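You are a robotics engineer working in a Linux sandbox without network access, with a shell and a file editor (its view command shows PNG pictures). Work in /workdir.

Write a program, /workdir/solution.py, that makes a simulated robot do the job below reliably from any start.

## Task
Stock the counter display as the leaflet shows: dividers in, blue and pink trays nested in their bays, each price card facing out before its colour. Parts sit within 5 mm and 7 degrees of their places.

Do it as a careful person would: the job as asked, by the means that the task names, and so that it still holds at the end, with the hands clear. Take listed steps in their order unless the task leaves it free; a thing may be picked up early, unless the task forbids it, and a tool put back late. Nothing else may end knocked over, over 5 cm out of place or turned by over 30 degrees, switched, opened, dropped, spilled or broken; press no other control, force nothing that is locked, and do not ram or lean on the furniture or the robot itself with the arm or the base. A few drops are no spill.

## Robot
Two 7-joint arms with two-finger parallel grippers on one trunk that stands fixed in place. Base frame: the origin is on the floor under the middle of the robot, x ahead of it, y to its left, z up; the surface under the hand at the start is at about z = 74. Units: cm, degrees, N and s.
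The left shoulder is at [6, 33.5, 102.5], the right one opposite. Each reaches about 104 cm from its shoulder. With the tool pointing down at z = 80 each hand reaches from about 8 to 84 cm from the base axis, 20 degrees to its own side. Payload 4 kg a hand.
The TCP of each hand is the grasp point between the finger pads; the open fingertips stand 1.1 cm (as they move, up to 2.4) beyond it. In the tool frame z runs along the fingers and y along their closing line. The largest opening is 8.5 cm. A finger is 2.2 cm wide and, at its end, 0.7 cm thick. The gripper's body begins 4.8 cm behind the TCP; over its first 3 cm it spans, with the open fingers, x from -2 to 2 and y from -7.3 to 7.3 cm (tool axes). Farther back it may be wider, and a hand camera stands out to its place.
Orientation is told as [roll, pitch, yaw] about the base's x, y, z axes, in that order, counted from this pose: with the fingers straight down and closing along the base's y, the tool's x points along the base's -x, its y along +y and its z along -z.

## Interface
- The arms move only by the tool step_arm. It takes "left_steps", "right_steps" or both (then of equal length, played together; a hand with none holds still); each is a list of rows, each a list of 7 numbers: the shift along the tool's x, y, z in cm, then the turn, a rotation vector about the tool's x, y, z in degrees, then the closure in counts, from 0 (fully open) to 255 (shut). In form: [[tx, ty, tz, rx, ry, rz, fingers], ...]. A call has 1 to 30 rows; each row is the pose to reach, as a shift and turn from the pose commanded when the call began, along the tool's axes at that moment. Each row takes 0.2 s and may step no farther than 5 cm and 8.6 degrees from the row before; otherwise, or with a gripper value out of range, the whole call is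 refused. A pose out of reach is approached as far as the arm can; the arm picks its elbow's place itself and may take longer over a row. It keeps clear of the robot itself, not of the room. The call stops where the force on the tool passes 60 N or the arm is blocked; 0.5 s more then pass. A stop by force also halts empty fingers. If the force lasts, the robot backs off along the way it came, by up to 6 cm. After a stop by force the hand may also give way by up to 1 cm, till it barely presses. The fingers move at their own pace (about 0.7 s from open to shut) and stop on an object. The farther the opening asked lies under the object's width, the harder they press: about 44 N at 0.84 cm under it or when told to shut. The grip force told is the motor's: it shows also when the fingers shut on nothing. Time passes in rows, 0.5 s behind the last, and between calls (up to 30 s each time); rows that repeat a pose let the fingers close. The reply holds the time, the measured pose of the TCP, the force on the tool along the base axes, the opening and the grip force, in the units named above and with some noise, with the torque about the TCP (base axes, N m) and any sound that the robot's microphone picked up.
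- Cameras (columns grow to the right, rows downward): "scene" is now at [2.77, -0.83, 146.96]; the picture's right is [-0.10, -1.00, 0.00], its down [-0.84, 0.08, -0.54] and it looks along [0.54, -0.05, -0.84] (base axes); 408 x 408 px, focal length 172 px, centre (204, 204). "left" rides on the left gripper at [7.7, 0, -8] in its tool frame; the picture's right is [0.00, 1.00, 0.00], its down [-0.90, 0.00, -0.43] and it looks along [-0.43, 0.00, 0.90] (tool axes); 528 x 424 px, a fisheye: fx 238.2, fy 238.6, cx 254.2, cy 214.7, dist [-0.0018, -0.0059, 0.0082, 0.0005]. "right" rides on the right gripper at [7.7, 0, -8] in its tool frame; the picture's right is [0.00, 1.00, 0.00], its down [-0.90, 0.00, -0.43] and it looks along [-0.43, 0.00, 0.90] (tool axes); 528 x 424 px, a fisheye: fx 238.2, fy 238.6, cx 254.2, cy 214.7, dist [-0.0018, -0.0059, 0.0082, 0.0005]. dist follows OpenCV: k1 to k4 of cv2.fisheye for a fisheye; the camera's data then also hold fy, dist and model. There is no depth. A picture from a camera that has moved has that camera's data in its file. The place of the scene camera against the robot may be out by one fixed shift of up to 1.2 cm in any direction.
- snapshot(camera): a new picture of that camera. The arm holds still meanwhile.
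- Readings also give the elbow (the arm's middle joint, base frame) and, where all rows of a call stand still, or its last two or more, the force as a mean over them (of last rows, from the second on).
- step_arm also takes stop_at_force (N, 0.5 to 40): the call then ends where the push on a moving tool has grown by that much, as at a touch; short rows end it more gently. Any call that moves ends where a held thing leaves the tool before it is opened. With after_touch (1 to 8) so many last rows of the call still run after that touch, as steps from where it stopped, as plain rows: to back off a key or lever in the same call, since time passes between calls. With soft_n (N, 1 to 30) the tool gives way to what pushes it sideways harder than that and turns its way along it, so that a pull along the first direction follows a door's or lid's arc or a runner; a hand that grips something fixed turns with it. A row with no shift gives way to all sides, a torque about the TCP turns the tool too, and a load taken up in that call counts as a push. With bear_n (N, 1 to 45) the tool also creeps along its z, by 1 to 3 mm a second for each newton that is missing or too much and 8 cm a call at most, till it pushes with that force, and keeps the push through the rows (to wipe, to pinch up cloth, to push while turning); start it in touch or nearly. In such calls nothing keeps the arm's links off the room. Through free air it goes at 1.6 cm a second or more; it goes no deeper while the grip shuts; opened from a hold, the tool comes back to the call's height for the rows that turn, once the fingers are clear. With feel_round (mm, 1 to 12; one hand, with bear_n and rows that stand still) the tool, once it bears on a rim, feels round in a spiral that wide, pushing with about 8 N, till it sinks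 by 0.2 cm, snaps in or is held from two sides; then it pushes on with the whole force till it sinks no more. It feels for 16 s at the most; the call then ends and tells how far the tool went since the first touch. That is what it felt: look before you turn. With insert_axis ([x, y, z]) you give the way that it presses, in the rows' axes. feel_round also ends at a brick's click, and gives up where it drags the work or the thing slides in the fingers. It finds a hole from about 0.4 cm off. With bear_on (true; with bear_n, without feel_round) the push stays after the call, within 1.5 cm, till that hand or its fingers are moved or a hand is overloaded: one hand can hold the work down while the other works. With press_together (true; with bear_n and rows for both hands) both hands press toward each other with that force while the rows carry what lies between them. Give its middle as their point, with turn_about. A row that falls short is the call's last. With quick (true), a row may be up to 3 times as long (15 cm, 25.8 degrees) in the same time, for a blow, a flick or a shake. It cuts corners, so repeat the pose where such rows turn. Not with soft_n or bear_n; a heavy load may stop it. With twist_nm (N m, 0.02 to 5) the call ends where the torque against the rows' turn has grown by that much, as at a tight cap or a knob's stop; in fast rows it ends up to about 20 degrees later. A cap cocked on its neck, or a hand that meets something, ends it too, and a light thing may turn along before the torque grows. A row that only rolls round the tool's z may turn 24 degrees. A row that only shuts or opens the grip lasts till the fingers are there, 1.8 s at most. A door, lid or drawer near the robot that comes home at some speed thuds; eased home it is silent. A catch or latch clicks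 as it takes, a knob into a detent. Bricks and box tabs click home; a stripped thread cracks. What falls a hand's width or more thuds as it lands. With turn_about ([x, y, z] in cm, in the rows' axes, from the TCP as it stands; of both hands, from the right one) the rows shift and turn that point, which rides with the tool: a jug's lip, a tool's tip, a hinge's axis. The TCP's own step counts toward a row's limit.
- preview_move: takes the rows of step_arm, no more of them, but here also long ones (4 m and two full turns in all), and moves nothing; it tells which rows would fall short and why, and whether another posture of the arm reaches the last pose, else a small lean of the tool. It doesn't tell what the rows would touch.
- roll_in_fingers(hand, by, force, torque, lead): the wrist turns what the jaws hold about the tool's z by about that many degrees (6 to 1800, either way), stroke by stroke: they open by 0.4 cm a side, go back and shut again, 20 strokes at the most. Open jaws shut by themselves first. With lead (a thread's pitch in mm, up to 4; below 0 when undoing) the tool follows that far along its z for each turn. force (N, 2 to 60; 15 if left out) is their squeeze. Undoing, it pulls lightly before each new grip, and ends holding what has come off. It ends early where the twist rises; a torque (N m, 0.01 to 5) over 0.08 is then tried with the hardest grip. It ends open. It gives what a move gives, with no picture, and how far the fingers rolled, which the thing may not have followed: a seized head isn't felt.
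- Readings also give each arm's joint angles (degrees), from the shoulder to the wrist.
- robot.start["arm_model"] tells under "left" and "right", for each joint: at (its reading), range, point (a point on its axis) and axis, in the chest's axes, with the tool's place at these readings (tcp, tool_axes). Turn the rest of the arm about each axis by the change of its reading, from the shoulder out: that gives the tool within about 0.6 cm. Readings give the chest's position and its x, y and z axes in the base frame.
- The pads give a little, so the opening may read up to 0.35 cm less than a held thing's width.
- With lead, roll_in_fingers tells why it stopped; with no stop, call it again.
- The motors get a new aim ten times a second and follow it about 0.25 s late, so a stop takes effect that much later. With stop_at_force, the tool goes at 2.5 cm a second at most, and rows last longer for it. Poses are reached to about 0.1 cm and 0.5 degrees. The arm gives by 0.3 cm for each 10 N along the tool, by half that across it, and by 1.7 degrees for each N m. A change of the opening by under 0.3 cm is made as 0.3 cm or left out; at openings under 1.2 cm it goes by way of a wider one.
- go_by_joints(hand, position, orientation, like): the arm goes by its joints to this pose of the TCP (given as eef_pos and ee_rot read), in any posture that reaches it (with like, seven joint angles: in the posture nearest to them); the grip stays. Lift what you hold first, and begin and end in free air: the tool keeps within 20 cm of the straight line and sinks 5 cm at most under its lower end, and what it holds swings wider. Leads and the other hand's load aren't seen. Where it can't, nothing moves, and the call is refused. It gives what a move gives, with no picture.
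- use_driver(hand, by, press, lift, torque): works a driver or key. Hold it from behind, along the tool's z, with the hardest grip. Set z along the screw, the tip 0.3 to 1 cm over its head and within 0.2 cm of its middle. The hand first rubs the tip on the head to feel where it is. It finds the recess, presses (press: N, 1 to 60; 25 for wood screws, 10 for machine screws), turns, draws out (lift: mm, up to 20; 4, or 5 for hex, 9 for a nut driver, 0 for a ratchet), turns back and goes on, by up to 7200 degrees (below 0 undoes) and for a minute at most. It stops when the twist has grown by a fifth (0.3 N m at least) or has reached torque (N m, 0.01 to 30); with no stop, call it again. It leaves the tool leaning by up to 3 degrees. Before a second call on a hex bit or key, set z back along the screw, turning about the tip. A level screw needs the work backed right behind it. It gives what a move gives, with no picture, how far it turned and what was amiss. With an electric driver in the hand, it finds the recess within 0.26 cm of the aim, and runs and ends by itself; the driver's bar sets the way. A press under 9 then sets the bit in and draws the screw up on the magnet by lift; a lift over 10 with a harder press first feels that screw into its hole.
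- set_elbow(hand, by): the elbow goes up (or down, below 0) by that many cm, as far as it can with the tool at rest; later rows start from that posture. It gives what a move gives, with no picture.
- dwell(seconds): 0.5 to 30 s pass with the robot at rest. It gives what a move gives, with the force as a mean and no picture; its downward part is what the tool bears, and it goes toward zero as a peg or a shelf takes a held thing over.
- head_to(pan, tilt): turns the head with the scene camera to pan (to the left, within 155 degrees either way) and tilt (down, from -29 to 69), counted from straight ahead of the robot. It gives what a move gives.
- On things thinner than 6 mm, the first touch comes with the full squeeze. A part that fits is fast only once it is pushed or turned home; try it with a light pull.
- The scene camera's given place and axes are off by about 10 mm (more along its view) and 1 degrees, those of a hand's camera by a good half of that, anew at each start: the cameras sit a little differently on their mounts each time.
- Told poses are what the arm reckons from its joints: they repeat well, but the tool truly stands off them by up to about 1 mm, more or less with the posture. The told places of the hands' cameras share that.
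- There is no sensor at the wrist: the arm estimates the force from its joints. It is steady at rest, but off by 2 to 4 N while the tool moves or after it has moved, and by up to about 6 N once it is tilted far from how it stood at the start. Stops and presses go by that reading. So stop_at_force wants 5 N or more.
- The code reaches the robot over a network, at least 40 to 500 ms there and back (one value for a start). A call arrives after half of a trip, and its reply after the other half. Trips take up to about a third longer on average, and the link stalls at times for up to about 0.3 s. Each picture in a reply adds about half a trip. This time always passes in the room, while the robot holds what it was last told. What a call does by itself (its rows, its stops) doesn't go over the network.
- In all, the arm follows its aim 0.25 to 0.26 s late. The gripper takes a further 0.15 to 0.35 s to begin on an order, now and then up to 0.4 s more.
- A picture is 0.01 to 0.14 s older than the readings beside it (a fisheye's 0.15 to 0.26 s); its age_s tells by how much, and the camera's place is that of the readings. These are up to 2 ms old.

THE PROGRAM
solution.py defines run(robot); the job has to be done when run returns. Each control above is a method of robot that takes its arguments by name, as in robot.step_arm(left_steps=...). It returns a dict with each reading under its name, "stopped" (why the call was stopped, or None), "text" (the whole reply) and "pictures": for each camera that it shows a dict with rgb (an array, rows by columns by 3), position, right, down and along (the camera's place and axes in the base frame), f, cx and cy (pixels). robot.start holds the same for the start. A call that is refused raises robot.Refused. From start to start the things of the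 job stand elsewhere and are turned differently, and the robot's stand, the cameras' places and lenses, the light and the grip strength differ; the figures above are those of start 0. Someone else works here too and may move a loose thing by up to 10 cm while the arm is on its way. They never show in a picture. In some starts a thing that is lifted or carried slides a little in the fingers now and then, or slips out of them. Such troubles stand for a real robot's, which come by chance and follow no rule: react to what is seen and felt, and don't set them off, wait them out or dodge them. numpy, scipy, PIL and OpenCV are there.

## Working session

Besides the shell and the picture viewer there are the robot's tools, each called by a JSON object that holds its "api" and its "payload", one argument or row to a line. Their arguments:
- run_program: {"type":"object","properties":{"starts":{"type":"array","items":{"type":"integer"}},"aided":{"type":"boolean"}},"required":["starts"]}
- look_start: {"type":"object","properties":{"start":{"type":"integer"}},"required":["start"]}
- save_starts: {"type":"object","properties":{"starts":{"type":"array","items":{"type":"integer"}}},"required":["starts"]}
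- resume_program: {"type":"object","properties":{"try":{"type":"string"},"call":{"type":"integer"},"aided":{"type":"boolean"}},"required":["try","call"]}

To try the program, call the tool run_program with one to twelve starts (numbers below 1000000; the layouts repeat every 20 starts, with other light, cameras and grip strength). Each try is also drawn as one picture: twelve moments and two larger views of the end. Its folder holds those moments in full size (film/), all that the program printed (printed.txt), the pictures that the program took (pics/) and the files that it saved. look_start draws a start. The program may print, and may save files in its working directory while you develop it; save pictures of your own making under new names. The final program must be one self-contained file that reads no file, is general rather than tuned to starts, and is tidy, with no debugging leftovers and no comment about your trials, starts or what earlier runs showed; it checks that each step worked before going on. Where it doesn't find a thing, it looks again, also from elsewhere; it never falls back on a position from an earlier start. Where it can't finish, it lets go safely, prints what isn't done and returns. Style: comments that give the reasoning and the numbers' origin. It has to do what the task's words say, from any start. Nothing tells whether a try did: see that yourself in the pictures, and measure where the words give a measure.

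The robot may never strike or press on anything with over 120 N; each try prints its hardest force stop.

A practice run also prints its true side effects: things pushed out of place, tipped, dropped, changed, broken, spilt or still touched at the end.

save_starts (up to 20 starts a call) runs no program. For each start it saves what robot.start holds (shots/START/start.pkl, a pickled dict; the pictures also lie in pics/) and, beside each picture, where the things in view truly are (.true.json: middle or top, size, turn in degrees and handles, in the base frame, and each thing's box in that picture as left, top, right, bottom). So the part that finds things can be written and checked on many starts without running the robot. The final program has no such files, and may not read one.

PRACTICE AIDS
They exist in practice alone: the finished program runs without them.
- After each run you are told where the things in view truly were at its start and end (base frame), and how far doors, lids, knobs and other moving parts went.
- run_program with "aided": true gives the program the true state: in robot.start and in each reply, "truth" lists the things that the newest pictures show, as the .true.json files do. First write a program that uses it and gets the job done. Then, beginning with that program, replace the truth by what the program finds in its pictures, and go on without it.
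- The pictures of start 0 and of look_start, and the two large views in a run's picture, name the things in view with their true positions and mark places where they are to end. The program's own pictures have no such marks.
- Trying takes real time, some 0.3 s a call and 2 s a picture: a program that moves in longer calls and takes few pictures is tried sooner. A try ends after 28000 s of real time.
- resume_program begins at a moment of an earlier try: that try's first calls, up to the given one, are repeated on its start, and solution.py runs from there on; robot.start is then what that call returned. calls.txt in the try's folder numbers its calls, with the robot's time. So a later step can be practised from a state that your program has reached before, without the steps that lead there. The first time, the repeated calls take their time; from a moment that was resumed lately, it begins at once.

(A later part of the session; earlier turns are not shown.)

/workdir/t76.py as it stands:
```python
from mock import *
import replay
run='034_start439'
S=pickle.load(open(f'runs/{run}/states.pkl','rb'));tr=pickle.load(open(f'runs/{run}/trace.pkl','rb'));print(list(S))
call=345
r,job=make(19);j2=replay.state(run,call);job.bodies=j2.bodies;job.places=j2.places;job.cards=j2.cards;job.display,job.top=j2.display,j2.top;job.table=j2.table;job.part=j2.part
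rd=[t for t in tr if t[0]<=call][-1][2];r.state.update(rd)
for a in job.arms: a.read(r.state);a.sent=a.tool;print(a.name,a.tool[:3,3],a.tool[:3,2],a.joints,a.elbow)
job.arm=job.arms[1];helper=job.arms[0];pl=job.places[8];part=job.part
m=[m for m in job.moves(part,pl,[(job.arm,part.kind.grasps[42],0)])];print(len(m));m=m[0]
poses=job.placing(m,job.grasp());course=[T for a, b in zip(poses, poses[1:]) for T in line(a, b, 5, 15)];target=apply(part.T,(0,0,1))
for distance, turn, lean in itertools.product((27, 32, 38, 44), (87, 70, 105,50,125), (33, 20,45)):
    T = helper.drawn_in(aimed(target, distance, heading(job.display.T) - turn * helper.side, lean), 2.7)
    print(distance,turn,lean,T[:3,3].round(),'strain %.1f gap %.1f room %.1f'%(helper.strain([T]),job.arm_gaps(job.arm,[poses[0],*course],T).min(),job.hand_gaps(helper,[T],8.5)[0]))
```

```bash
cd /workdir; cat ed.py; cat m.sh; cat mock.py | head -120; cat mkexp.py
```

```text
def sub(f,a,b):
    f='/workdir/'+f;s=open(f).read(); assert s.count(a)==1,(f,s.count(a),a); open(f,'w').write(s.replace(a,b))
def between(f,a,b,new):
    "replaces from the start of a up to (not including) b"
    f='/workdir/'+f;s=open(f).read(); assert s.count(a)==1,(f,s.count(a),a);i=s.index(a);j=s.index(b,i+1) if b else len(s);open(f,'w').write(s[:i]+new+s[j:])
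cd /workdir; (python3 mock.py 0 1 2 3 4 5 6 7 8 9 >a.txt 2>&1 & python3 mock.py 10 11 12 13 14 15 16 17 18 19 > b.txt 2>&1; wait); cat a.txt b.txt | cut -c1-200
"planner test without pictures: perfect arm, true poses"
from dev import *
import sys,re
class Robot:
    class Refused(Exception): pass
    def __init__(s,n):
        s.start=pickle.load(open(f'shots/{n}/start.pkl','rb'));s.state={k:v for k,v in s.start.items() if k!='pictures'};s.rows=0;s.calls=0
    def preview_move(s,**k):
        assert all(len(v)<=30 for v in k.values()),'too many rows'
        return {'text':'every row is in reach'}
    def step_arm(s,**k):
        for arm in s.job.arms:
            rows=k.get(arm.name+'_steps')
            if not rows: continue
            P=np.array([arm.sent@pose(r[:3],r[3:6]) for r in rows]);Q=np.array([arm.sent,*P])
            for a,b in zip(Q,Q[1:]):
                d=six(inv(a)@b)
                assert norm(d[:3])<=5 and norm(d[3:])<=8.6,d
            T=P[-1];n=arm.name;keep=JOINT_RANGE.copy();JOINT_RANGE[:]=[[-999]*7,[999]*7];J,El,_=arm.follow(arm.joints,np.repeat(P,2,0));JOINT_RANGE[:]=keep
            if (J<keep[0]-4).any() or (J>keep[1]+4).any(): print('   joints out',n,J.round())
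            s.state[n+'_eef_pos']=T[:3,3];s.state[n+'_ee_rot']=Rotation.from_matrix((T@DOWN)[:3,:3]).as_euler('xyz',degrees=True)
            s.state[n+'_joint angles']=J;s.state[n+'_elbow']=El[-1];s.state[n+'_opening']=arm.asked or 0.3
            s.rows+=len(rows);s.calls+=1
        return {**s.state,'stopped':None,'text':''}
    def set_elbow(s,hand,by):
        arm=[a for a in s.job.arms if a.name==hand][0];keep=JOINT_RANGE.copy();JOINT_RANGE[:]=[[-999]*7,[999]*7];s.calls+=1;s.elbows+=1
        J=arm.joints;best=arm.follow(J,[arm.tool]*3)
        for sign in (1,-1):
            while True:
                c=arm.follow(best[0]+[0,0,2*sign,0,0,0,0],[arm.tool]*4)
                if c[1][-1,2]<=best[1][-1,2]+1e-3 or abs(c[0][6])>175: break
                best=c
        JOINT_RANGE[:]=keep;s.state[hand+'_joint angles']=best[0];s.state[hand+'_elbow']=best[1][-1]
        return {**s.state,'stopped':None,'text':''}
    elbows=0
    def go_by_joints(s,hand,position,orientation,like):
        arm=[a for a in s.job.arms if a.name==hand][0];T=tool_pose(position,0);keep=JOINT_RANGE.copy();JOINT_RANGE[:]=[[-999]*7,[999]*7]
        J,El,_=arm.follow(np.array(like,float),[T]*12);JOINT_RANGE[:]=keep;print('   unwind',hand)
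        s.state.update({hand+'_eef_pos':T[:3,3],hand+'_ee_rot':[0,0,0],hand+'_joint angles':J,hand+'_elbow':El[-1]})
        return {**s.state,'stopped':None,'text':''}
def world(job,n,rng=None):
    T=truth(n);get=lambda k:[t for t in T if k in t['name']]
    D=get('display')[0]['centre'];job.display=Body(DISPLAY,flat(D[0]+.3,D[1],74),'display');job.top=Body(TOP,job.display.T@flat(-29,70,0),'table');job.bodies=[job.display,job.top,Body(STAND,np.eye(4),'stand')]
    L=get('leaflet');L=L[0] if L else dict(centre=(D[0]+30,D[1]+3,0),yaw=-90)
    job.bodies+=[Body(LEAFLET,flat(L['centre'][0],L['centre'][1],74,L['yaw']+90)@flat(-2.9,0,0),'leaflet'),Body(CARTON,job.display.T@flat(32,-47,0),'carton')]
    K={k.name:k for k in job.kinds};p=off.load(f'shots/{n}/pics/000_scene.png')
    for t in get('divider'): job.bodies.append(Part(K['divider'],flat(*t['centre'][:2],74,t['yaw'])))
    j=[t for t in json.load(open(f'shots/{n}/pics/000_scene.true.json'))['things'] if 'tray' in t['name']]
    assert len(j)==7
    for i,t in enumerate(j): job.bodies.append(Part(K['blue tray' if i<4 else 'pink tray'],flat(*t['centre'][:2],74,t['yaw']+90)))
    j=[t for t in json.load(open(f'shots/{n}/pics/000_scene.true.json'))['things'] if 'card' in t['name']] 
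    if len(j)<2: j=get('card')
    if len(j)<2: j=[dict(centre=(D[0]+12,D[1]-38),yaw=-90),dict(centre=(D[0]+7,D[1]-38),yaw=-90)];print('   (cards guessed)')
    for nm,t in zip(('blue card','pink card'),j): job.bodies.append(Part(K[nm],flat(*t['centre'][:2],74.8,t['yaw']+90)))
    job.bodies.append(Body(BLOCK,flat(*np.mean([t['centre'][:2] for t in j],0),74,j[0]['yaw']+90),'block'))
def make(n):
    r=Robot(n);job=Job(r);r.job=job;world(job,n)
    job.review=lambda *a:job.rest_both();job.faces_out=lambda *a:True;job.head_lead=lambda *a:1;job.look=lambda arm:None;job.refit=lambda *a:1.0;job.measure=lambda *a:None
    return r,job
def go(n,verbose=False,change=None):
    r,job=make(n);out=[];t=time.time()
    if change: change(job)
    for arm in job.arms: job.rest(arm)
    for place in job.places:
        try:
            for _ in range(4):
                m=job.choose(place);job.carry_out(m);out.append(m.arm.name[0]+str(m.part.kind.grasps.index(m.grasp))+('' if m.place is place else '(shunt %s %s)'%(m.part.name,m.place.seat[:2,3])))
                if m.place is place: break
            else: raise Trouble('loop')
        except Trouble as e:
            import traceback;tb=[f.name for f in traceback.extract_tb(e.__traceback__)][1:]
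            out.append('FAIL %s %s %s'%(place.kind.name,tb,e));break
    else:
        for arm in job.arms: job.rest(arm)
    print(n,' '.join(out),'| rows',r.rows,'calls',r.calls,'elbows',r.elbows,'cpu %.0f'%(time.time()-t),flush=True)
    return job
if __name__=='__main__':
    for n in map(int,sys.argv[1:]) if sys.argv[1:] else range(20): go(n)
"usage: mkexp.py RUN CALL 'DROPS' [n_places] [grasp index]; builds solution.py that resumes RUN at CALL"
import sys,pickle,base64,os,subprocess,numpy as np
run,call,drops=sys.argv[1],int(sys.argv[2]),sys.argv[3];n=int(sys.argv[4]) if sys.argv[4:] else 12
subprocess.run(['./build.sh','dev'])
code='\nDROPS[:] = %s\n'%drops
if run!='-':
    if os.path.exists(f'runs/{run}/states.pkl'): S=pickle.load(open(f'runs/{run}/states.pkl','rb'))[call]
    else:
        m=[m for m in pickle.load(open(f'runs/{run}/measures.pkl','rb')) if m['call']<=call][-1];D,M=pickle.load(open(f'runs/{run}/cal.pkl','rb'))
        B=[[nm,T,pl,num==m['part'],False] for nm,num,T,pl in m['bodies']];k=sum(bool(b[2]) for b in B)
        S=dict(action='advance',table=D[2,3],mounts=[M['left'],M['right']],asked=[8.5,8.5],arm=None,home=None,bodies=B)
        if m['call']==call or m['play'][3]==3:
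            for b in B:
                if b[3]: b[2],b[3]=k+1,False
            k+=1
        S['place']=k
        if sys.argv[5:]: S.update(action='recover',slip=sys.argv[5].split(','))
    s0=pickle.load(open('shots/0/start.pkl','rb'));S['model']={k:s0[k] for k in('arm_model','chest position')}
    code+='''
import base64 as _b
def _run(robot):
    S = _pickle.loads(_b.b64decode(%r)); _state["calls"] = %d
    robot.start = {**S["model"], **robot.dwell(seconds=0.5)}
    job = Job(robot); K = {k.name: k for k in job.kinds}
    shapes = dict(display=DISPLAY, table=TOP, stand=STAND, leaflet=LEAFLET, carton=CARTON, block=BLOCK)
    for name, T, pl, cur, lost in S["bodies"]:
        b = Part(K[name], T) if name in K else Body(shapes[name], T, name)
        if pl: b.place = job.places[pl - 1]
        if cur: job.part = b
        (job.lost if lost else job.bodies).append(b)
    job.display, job.top = job.bodies[:2]; job.table, job.home = S["table"], S["home"]
    for a, m, o in zip(job.arms, S["mounts"], S["asked"]):
        a.mount, a.asked = m, o
        if a.name == S["arm"]: job.arm = a
    place = job.places[S["place"]]
    if "slip" in S:
        job.arm = job.arms[S["slip"][0] == "right"]; job.arm.asked = 0
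        job.part = job.part or job.loose(place.kind)[0]; job.part.T = job.arm.tool @ inv(place.kind.grasps[int(S["slip"][1])].tool)
    try:
        if S["action"] == "recover": job.recover(place)
        for place in job.places[S["place"]:][:%d]:
            if not job.filled(place): job.stock(place)
    except Trouble as t: print("Stopping:", t)
    for arm in job.arms: job.withdraw(arm)
    print("filled", sum(map(job.filled, job.places)))
'''%(base64.b64encode(pickle.dumps(S)),call,n)
open('solution.py','a').write(code)
```

```bash
cd /workdir; cat runs/034_start439/log.txt | cut -c1-200 | head -120; python3 t76.py | awk '$0 !~ /inf/' | head -70
```

```text
  0     0  overview ((30, 16, 90), (55, 42, 35), (62, 30, 160), (32, 45, 180))
 25    40  calibrate [np.float64(0.730614766759345), np.float64(0.8573536664916552)] display[ 48.03 -11.92  73.98   0.     0.    -0.  ] [array([ 0.02,  0.34, -0.12,  0.13,  0.2 , -0.55]), array([ 0.31
 65   109  calibrate [np.float64(0.8395953757225434), np.float64(0.9052197802197802)] display[ 48.   -11.93  73.93   0.01  -0.    -0.01] [array([ 0.04,  0.17, -0.14, -0.13,  0.16, -0.55]), array([ 0.2
 65   109  refit divider[27.55 -8.12 73.94 -0.15 -0.15 94.92] 8 share 0.86 
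 65   109  refit divider[33.67 -8.81 73.93  0.02  0.08 99.52] 8 share 0.89 
 65   109  refit divider[ 23.11 -21.08  73.95  -0.03  -0.02  91.43] 8 share 0.89 
 65   109  refit blue tray[ 31.38  36.07  73.97   0.13  -0.12 148.26] 8 share 0.98 
 65   109  refit blue tray[ 54.8  -36.73  73.96  -0.33   0.49 170.41] 8 share 0.96 
 65   109  refit blue tray[ 31.14 -61.85  73.95  -0.02   0.03  58.19] 8 share 0.98 
 65   109  refit blue tray[53.29 13.25 73.99 -0.07 -0.22 78.41] 8 share 0.93 
 65   109  refit pink tray[ 35.86 -40.46  73.92   0.1    0.37 177.18] 8 share 0.90 
 65   109  refit pink tray[54.19 36.67 73.98  0.01  0.03 13.97] 8 share 0.99 
 65   109  refit pink tray[32.31 16.63 73.98  0.21  0.05 95.59] 8 share 0.91 
 76   144  refit block[ 50.95 -53.94  73.94   0.    -0.    12.87] 3 share 0.58 
 76   144  refit block[ 50.96 -53.94  73.94   0.    -0.    12.92] 3 share 0.57 
 76   144  refit block[ 52.04 -54.6   73.93   0.     0.    98.71] 3 share 0.26 
 76   144  refit block[ 51.87 -54.17  73.93   0.     0.   115.32] 3 share 0.26 
 76   144  refit pink card[ 48.47 -54.51  74.76  -0.05   0.6   12.61] 3 share 0.92 
 76   144  faces_out True
 76   144  refit blue card[ 53.36 -53.36  74.76   0.     0.36  12.84] 3 share 0.91 
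 76   144  faces_out True
 78   144  choose (divider[33.67 -8.81 73.93  0.02  0.08 99.52], right, 0, place[  0.  -12.8   2.2], 4.05)
 81   152    refit divider[33.67 -8.88 73.94 -0.07 -0.03 99.43] 1 share 1.00 
 85   161    shift True off [-0.05  0.01  0.04 -0.   -0.    0.  ] z 7.04 open 0.28 j [  40.   24.   -1.  118.    1.   38. -122.]
 91   175    shift True off [-0.03  0.03  0.05  0.21  0.2  -0.09] z 7.05 open 0.28 j [ -4.  30. -22. 110.  16.  43. -28.]
 93   175    held: [ 0.02  0.01  0.05  0.   -0.46  0.01] D [ 0.01 -0.06  0.03 -0.05] share 0.86/0.89 fits 1  
 94   178    shift True off [-0.06 -0.09  0.02 -0.19  0.24 -0.06] z 4.25 open 0.28 j [ -3.  34. -21. 108.  18.  40. -28.]
 96   178    held: [-0.06  0.02 -0.09  0.   -0.36  0.01] D [-0.01 -0.02  0.   -0.04] share 0.89/0.81 fits 1  
 96   178    short 0.0
 97   181    shift True off [ 0.04 -0.06  0.   -0.19 -0.13 -0.02] z 3.83 open 0.28 j [ -3.  35. -20. 108.  18.  39. -28.]
 98   184    shift True off [ 0.   -0.05  0.19 -0.09 -0.63  0.07] z 2.27 open 0.28 j [ -2.  37. -19. 108.  19.  38. -28.]
102   189      seated: [-0.02 -0.15  0.05 -1.28 -0.16  0.04] D [-0.    0.02 -0.03 -0.03] share 0.94/0.88 fits 1  est [  0.03 -12.67   2.28]
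102   189    filled [0.11 1.3 ]
108   201  choose (divider[27.55 -8.12 73.94 -0.15 -0.15 94.92], right, 0, place[0.  0.  2.2], 4.52)
111   206    refit divider[27.57 -8.18 73.95 -0.14 -0.14 94.78] 1 share 0.95 
115   214    shift True off [-0.   -0.04 -0.01 -0.    0.   -0.  ] z 6.99 open 0.28 j [  57.   20.   11.  125.   -6.   35. -128.]
121   228    shift True off [ 0.01 -0.03 -0.04 -0.08 -0.21 -0.08] z 6.96 open 0.28 j [ 20.  33. -11. 102.   8.  46. -35.]
123   228    held: [-0.04  0.03 -0.12 -0.01  0.05  0.02] D [0.01 0.01 0.01 0.14] share 0.85/0.79 fits 1  
124   232    shift True off [ 0.02  0.06  0.03 -0.08 -0.15 -0.24] z 4.24 open 0.28 j [ 20.  37. -10.  99.   9.  44. -34.]
126   232    held: [ 0.14  0.02  0.09  0.04  0.08 -0.02] D [-0.02  0.05  0.01 -0.07] share 0.72/0.81 fits 6  
126   232    short 0.0
127   237    shift True off [ 0.05  0.02 -0.03 -0.12 -0.07 -0.14] z 3.79 open 0.28 j [ 20.  38. -10.  99.   9.  44. -34.]
128   239      !! stopped in row 7 (right hand): the force on the tool changed by as much as was asked; the  [] 
128   239    shift False off [-0.   -0.    1.08 -0.02 -0.27 -0.24] z 3.15 open 0.28 j [ 20.  39. -10.  99.   9.  43. -34.]
129   241    shift True off [ 0.04 -0.   -0.02  0.08  0.13  0.26] z 4.90 open 0.28 j [ 20.  37. -10.  99.   9.  45. -34.]
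130   243    shift True off [ 0.03  0.02 -0.05  0.08  0.13  0.26] z 6.97 open 0.28 j [ 21.  32. -10. 102.   8.  46. -35.]
132   243    held: [-0.12 -0.   -0.11  0.01 -1.69  0.  ] D [ 0.   -0.07 -0.04  0.07] share 0.89/0.76 fits 1  
133   246    shift True off [-0.01  0.04  0.01  0.16  0.24  0.18] z 4.19 open 0.28 j [ 21.  37.  -9. 101.  10.  41. -35.]
135   246    held: [ 0.04  0.01  0.08 -0.    0.2   0.01] D [ 0.    0.01  0.04 -0.04] share 0.66/0.84 fits 25  
135   246    short 0.0
136   263    shift True off [-0.07 -0.01  0.06  0.16  0.34  0.22] z 3.88 open 0.28 j [ 21.  37.  -9. 101.  10.  41. -35.]
137   266    shift True off [-0.02  0.02  0.16 -0.04  0.24  0.23] z 2.23 open 0.28 j [ 21.  39.  -9. 102.  10.  39. -35.]
141   270      seated: [ 0.04 -0.06 -0.07 -0.51 -0.11 -0.04] D [-0.02 -0.01 -0.03  0.04] share 0.98/0.85 fits 1  est [-0.02  0.07  2.16]
141   270    filled [0.06 0.53]
145   277  choose (divider[ 23.11 -21.08  73.95  -0.03  -0.02  91.43], left, 0, place[ 0.  12.8  2.2], 4.56)
149   288    refit divider[ 23.15 -21.02  73.96  -0.07  -0.06  91.36] 1 share 0.99 
153   296    shift True off [-0.04 -0.    0.01 -0.   -0.   -0.  ] z 7.01 open 0.28 j [ 63.  46. -18.  76.  15.  60.   6.]
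159   310    shift True off [ 0.02 -0.03 -0.06 -0.21  0.31  0.19] z 6.93 open 0.28 j [ 14.  46. -43.  88.  35.  60. 113.]
161   310    held: [ 0.12  0.01 -0.06 -0.   -0.11 -0.  ] D [ 0.01  0.12  0.   -0.04] share 0.90/0.82 fits 1  
162   314    shift True off [ 0.03 -0.01 -0.04  0.3   0.1  -0.26] z 4.15 open 0.28 j [ 15.  50. -42.  85.  37.  59. 115.]
164   314    held: [-0.05  0.   -0.04 -0.   -0.1  -0.  ] D [0.04 0.01 0.02 0.05] share 0.76/0.80 fits 1  
164   314    short 0.0
165   316    shift True off [ 0.02  0.03 -0.03  0.3   0.   -0.32] z 3.78 open 0.28 j [ 15.  51. -41.  85.  37.  58. 115.]
166   319      !! stopped in row 11 (left hand): the force on the tool changed by as much as was asked; the  [] 
166   319    shift False off [-0.03 -0.04  0.27  0.    0.   -0.12] z 2.33 open 0.28 j [ 15.  52. -41.  86.  38.  56. 114.]
170   323      seated: [-0.03  0.02  0.    0.01  0.06 -0.16] D [-0.04 -0.   -0.06 -0.02] share 0.79/0.83 fits 1  est [ 0.01 12.82  2.26]
170   323    filled [0.07 0.15]
176   336  choose (blue tray[ 31.38  36.07  73.97   0.13  -0.12 148.26], left, 7, place[0.  6.4 2.2], 4.22)
180   347    refit blue tray[ 31.33  36.08  73.99   0.23  -0.19 148.28] 1 share 0.96 
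184   356    shift True off [-0.01 -0.   -0.02  0.    0.1  -0.  ] z 6.98 open 0.39 j [ 50.  53.  66. 104. -28.  75. -31.]
189   371    shift True off [-0.03 -0.   -0.05 -0.11  0.01 -0.1 ] z 9.10 open 0.39 j [ 93.  35.  39. 110.   7.  28.  22.]
191   371    held: [-0.13  0.01  0.03 -2.1  -0.25  0.2 ] D [ 0.02 -0.02 -0.05 -0.05] share 0.93/0.73 fits 1  
192   374    shift True off [ 0.01 -0.01  0.02  0.11 -0.09  0.  ] z 7.92 open 0.39 j [ 92.  38.  41. 110.   5.  24.  24.]
194   374    held: [ 0.02  0.01  0.03 -0.12 -0.04  0.04] D [ 0.   -0.04 -0.03 -0.03] share 0.94/0.77 fits 1  
194   374    short 0.0
195   377    shift True off [ 0.02  0.02 -0.01  0.07  0.03  0.02] z 7.46 open 0.39 j [ 92.  39.  40. 110.   5.  23.  24.]
197   385    shift True off [ 0.01  0.04  0.23  0.17 -0.17  0.02] z 2.15 open 0.39 j [ 90.  45.  38. 111.   4.  16.  22.]
201   389      seated: [ 0.08  0.07  0.12 -0.01 -0.58 -0.19] D [ 0.01  0.03  0.03 -0.01] share 0.99/0.85 fits 1  est [0.07 6.45 2.29]
201   389    filled [0.11 0.61]
206   401  choose (pink tray[32.31 16.63 73.98  0.21  0.05 95.59], left, 7, place[ 0.  -6.4  2.2], 4.58)
209   406    refit pink tray[32.35 16.46 74.01  0.39 -0.13 95.41] 1 share 0.92 
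213   414    shift True off [-0.02  0.02 -0.07  0.1   0.1  -0.  ] z 6.93 open 0.39 j [ 63.  40.  15.  97.   6.  68. -58.]
218   428    shift True off [ 0.   -0.03 -0.04 -0.01 -0.09  0.  ] z 9.05 open 0.39 j [70. 43. -3. 83. 38. 51. -6.]
220   428    held: [-0.16 -0.    0.05 -2.   -0.02  0.29] D [ 0.03 -0.    0.01  0.02] share 0.96/0.77 fits 1  
221   431    shift True off [ 0.   -0.03 -0.02 -0.05  0.   -0.16] z 7.88 open 0.39 j [70. 45. -1. 83. 40. 48. -7.]
223   431    held: [ 0.04 -0.   -0.03 -0.41 -0.01 -0.13] D [-0.02  0.    0.02  0.01] share 0.97/0.80 fits 1  
223   431    short 0.0
224   434    shift True off [ 0.01  0.02 -0.08  0.19 -0.09 -0.05] z 7.44 open 0.39 j [70. 46. -1. 83. 41. 48. -7.]
226   441    shift True off [-0.    0.04  0.17  0.19  0.11  0.05] z 2.14 open 0.39 j [ 71.  50.   1.  85.  43.  43. -12.]
230   446      seated: [ 0.06  0.04  0.11 -0.12 -0.51 -0.34] D [ 0.03  0.02 -0.02  0.  ] share 0.98/0.84 fits 1  est [ 0.03 -6.37  2.33]
230   446    filled [0.13 0.63]
234   454  choose (blue tray[ 31.14 -61.85  73.95  -0.02   0.03  58.19], right, 14, place[0.  6.4 2.8], 6.12)
237   459    refit blue tray[ 31.13 -61.93  73.97   0.09   0.12  58.13] 1 share 0.96 
241   468    shift True off [ 0.07  0.03 -0.    0.   -0.2   0.  ] z 7.00 open 0.39 j [ -2.  31.  18. 117.  26.  44. -35.]
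247   483    shift True off [-0.05  0.03 -0.01  0.01 -0.11 -0.03] z 9.70 open 0.39 j [ 48.  22. -13. 125.  61.  33. -22.]
249   483    held: [ 0.01  0.07 -0.07  2.24 -0.04 -0.1 ] D [-0.02 -0.09  0.09  0.11] share 0.92/0.76 fits 1  
250   486    shift True off [-0.08  0.04 -0.04  0.09 -0.05 -0.07] z 8.55 open 0.39 j [ 49.  25.  -9. 126.  70.  31. -29.]
252   486    held: [-0.07  0.03  0.17 -0.37 -0.41 -0.4 ] D [-0.02  0.    0.02 -0.08] share 0.84/0.77 fits 1  
252   486    short 1.4000000000000001
253   489    shift True off [-0.07 -0.05 -0.01 -0.05 -0.08  0.15] z 8.21 open 0.39 j [ 49.  25.  -9. 126.  70.  30. -30.]
254   494    shift True off [-0.03 -0.07 -0.03  0.05 -0.08  0.15] z 4.19 open 0.39 j [ 53.  31.  -5. 128.  85.  27. -46.]
258   498      seated: [-0.07  0.02 -0.03  0.33  0.11  0.15] D [ 0.01 -0.01  0.    0.06] share 0.93/0.81 fits 1  est [0.06 6.39 2.77]
258   498    filled [0.07 0.36]
261   508    not workable left [54.19 36.67] 9
262   508        preview left hand would fall short: row 5, 6 (row 5: the arm would meet the other arm; short by 3.3 cm and 13.0 degrees; no clear posture 
263   508        preview left hand would fall short: row 4, 5, 6 (row 4: the arm would meet the other arm; short by 0.7 cm and 3.0 degrees; no clear postur
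264   508        preview left hand would fall short: row 6 (row 6: the arm would meet the other arm; short by 7.7 cm and 19.0 degrees; no clear posture rea
265   508        preview left hand would fall short: row 6, 7, 8 (row 6: the arm would meet the other arm; short by 1.3 cm and 3.0 degrees; no clear postur
266   508        preview left hand would fall short: row 4, 5, 6 (row 4: the arm would meet the other arm; short by 5.8 cm and 25.0 degrees; no clear postu
266   508    not workable left [ 35.86 -40.46] 22
268   508  choose (pink tray[54.19 36.67 73.98  0.01  0.03 13.97], left, 11, place[ 0.  -6.4  2.8], 8.73)
272   518    refit pink tray[54.26 36.4  74.01  0.13 -0.11 14.48] 1 share 0.78 
276   527    shift True off [-0.01  0.01 -0.03 -0.03  0.19  0.06] z 6.97 open 0.39 j [ 36.  28.  18. 129.  62.  27.  -7.]
281   541    shift True off [-0.06 -0.04 -0.15 -0.    0.11 -0.08] z 9.67 open 0.39 j [73. 57. -3. 55. 34. 84.  2.]
283   541    held: [-0.3  -0.03  0.25 -1.91  0.29  0.99] D [-0.    0.12 -0.07 -0.11] share 0.85/0.72 fits 1  
284   545    shift True off [-0.05 -0.04 -0.04  0.19 -0.03 -0.17] z 8.51 open 0.39 j [72. 59. -2. 53. 35. 83.  2.]
286   545    held: [-0.05  0.   -0.08 -0.22 -0.38  0.36] D [-0.03  0.04  0.01  0.08] share 0.94/0.75 fits 1  
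286   545    short 1.7000000000000002
287   548    shift True off [-0.01  0.01 -0.06 -0.01 -0.01  0.16] z 8.10 open 0.39 j [72. 59. -2. 54. 35. 82.  0.]
288   553    shift True off [ 0.01  0.01 -0.03 -0.01 -0.01  0.16] z 4.43 open 0.39 j [73. 62. -1. 56. 36. 79. -2.]
[76, 102, 141, 170, 201, 230, 258, 292, 322, 345, 371, 389, 413, 430, 453, 470, 494, 513, 539, 557, 581, 614, 627, 658, 684, 725]
left [ 30.    43.98 108.05] [-0.     0.004 -1.   ] [ 10.4  -8.3  29.9 106.8   4.5  80.4  78.3] [  0.4   34.71 144.2 ]
right [ 45.52 -12.88  88.53] [-0.002 -0.466 -0.885] [ 38.8  40.5  -3.8  85.9  23.6  74.7 -52.9] [ 27.6  -16.3  134.49]
2
27 87 33 [45. -6. 97.] strain 0.3 gap -8.4 room 7.4
27 87 20 [45. -9. 99.] strain 0.3 gap -9.8 room 10.0
27 87 45 [45. -4. 94.] strain 0.3 gap -6.0 room 7.4
27 70 33 [41. -7. 97.] strain 0.3 gap -6.6 room 7.4
27 70 20 [ 42. -10.  99.] strain 0.6 gap -10.7 room 10.0
27 70 45 [41. -5. 94.] strain 0.4 gap -3.8 room 5.6
27 105 33 [49. -7. 97.] strain 0.4 gap -8.8 room 7.4
27 105 20 [48. -9. 99.] strain 0.4 gap -8.3 room 10.0
27 105 45 [49. -5. 94.] strain 0.3 gap -7.3 room 6.0
27 50 33 [38. -9. 97.] strain 3.0 gap -3.6 room 7.4
27 50 20 [ 40. -11.  99.] strain 2.3 gap -9.2 room 10.0
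27 50 45 [36. -7. 94.] strain 2.3 gap -1.5 room 4.6
27 125 33 [53. -8. 97.] strain 0.6 gap -7.6 room 7.4
27 125 20 [ 51. -11.  99.] strain 0.7 gap -5.9 room 10.0
27 125 45 [54. -7. 94.] strain 0.6 gap -5.2 room 4.6
32 87 33 [45. -2. 99.] strain 0.3 gap -7.8 room 10.7
32 87 20 [ 45.  -6. 103.] strain 0.4 gap -11.4 room 13.5
32 87 45 [45.  1. 96.] strain 0.3 gap -4.0 room 10.5
32 70 33 [40. -3. 99.] strain 0.3 gap -4.2 room 10.0
32 70 20 [ 41.  -6. 103.] strain 0.5 gap -9.6 room 13.5
32 70 45 [39. -0. 96.] strain 0.4 gap -0.7 room 9.7
32 105 33 [50. -2. 99.] strain 0.4 gap -7.5 room 10.0
32 105 20 [ 49.  -6. 103.] strain 0.4 gap -8.5 room 13.5
32 105 45 [50.  0. 96.] strain 0.4 gap -4.7 room 10.5
32 50 33 [35. -6. 99.] strain 2.5 gap -0.1 room 10.1
32 50 20 [ 37.  -9. 103.] strain 2.3 gap -6.9 room 13.5
32 50 45 [33. -4. 96.] strain 2.7 gap 2.0 room 7.3
32 125 33 [55. -5. 99.] strain 0.7 gap -4.8 room 10.1
32 125 20 [ 53.  -8. 103.] strain 0.9 gap -5.2 room 13.5
32 125 45 [56. -3. 96.] strain 0.8 gap -3.8 room 7.3
38 87 33 [ 44.   3. 103.] strain 0.3 gap -5.4 room 14.7
38 87 20 [ 45.  -1. 107.] strain 0.4 gap -9.7 room 17.6
38 87 45 [44.  6. 98.] strain 0.3 gap -0.5 room 12.5
38 70 33 [ 38.   2. 103.] strain 0.3 gap -2.2 room 13.2
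38 70 20 [ 40.  -2. 107.] strain 0.4 gap -8.5 room 17.6
38 70 45 [37.  5. 98.] strain 0.5 gap 3.4 room 15.0
38 105 33 [ 51.   2. 103.] strain 0.4 gap -5.7 room 13.9
38 105 20 [ 50.  -2. 107.] strain 0.5 gap -6.4 room 17.6
38 105 45 [52.  5. 98.] strain 0.4 gap -0.8 room 12.5
38 50 33 [ 32.  -2. 103.] strain 1.8 gap 1.7 room 13.2
38 50 20 [ 35.  -5. 107.] strain 2.3 gap -5.4 room 17.6
38 50 45 [30.  1. 98.] strain 7.0 gap 7.5 room 10.6
38 125 33 [ 58.  -1. 103.] strain 1.1 gap -2.9 room 11.0
38 125 20 [ 55.  -4. 107.] strain 1.4 gap -4.8 room 17.6
38 125 45 [60.  2. 98.] strain 1.2 gap -0.4 room 5.0
44 87 33 [ 44.   8. 106.] strain 0.3 gap -2.9 room 19.8
44 87 20 [ 44.   3. 111.] strain 0.4 gap -6.6 room 21.8
44 87 45 [ 44.  12. 100.] strain 0.4 gap 3.4 room 14.5
44 70 33 [ 36.   7. 106.] strain 0.3 gap 0.8 room 17.0
44 70 20 [ 38.   2. 111.] strain 0.4 gap -6.4 room 21.8
44 70 45 [ 35.  10. 100.] strain 0.7 gap 7.6 room 17.1
44 105 33 [ 52.   7. 106.] strain 0.5 gap -3.0 room 18.0
44 105 20 [ 51.   2. 111.] strain 0.6 gap -5.8 room 21.8
44 105 45 [ 53.  11. 100.] strain 0.4 gap 3.3 room 13.6
44 50 33 [ 28.   2. 106.] strain 1.8 gap 4.9 room 16.3
44 50 20 [ 32.  -2. 111.] strain 2.3 gap -4.1 room 21.8
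44 125 33 [ 59.   4. 106.] strain 1.6 gap 1.0 room 11.0
44 125 20 [ 55.   1. 111.] strain 1.7 gap -6.0 room 19.6
44 125 45 [ 61.   7. 100.] strain 1.7 gap 4.0 room 4.2
```

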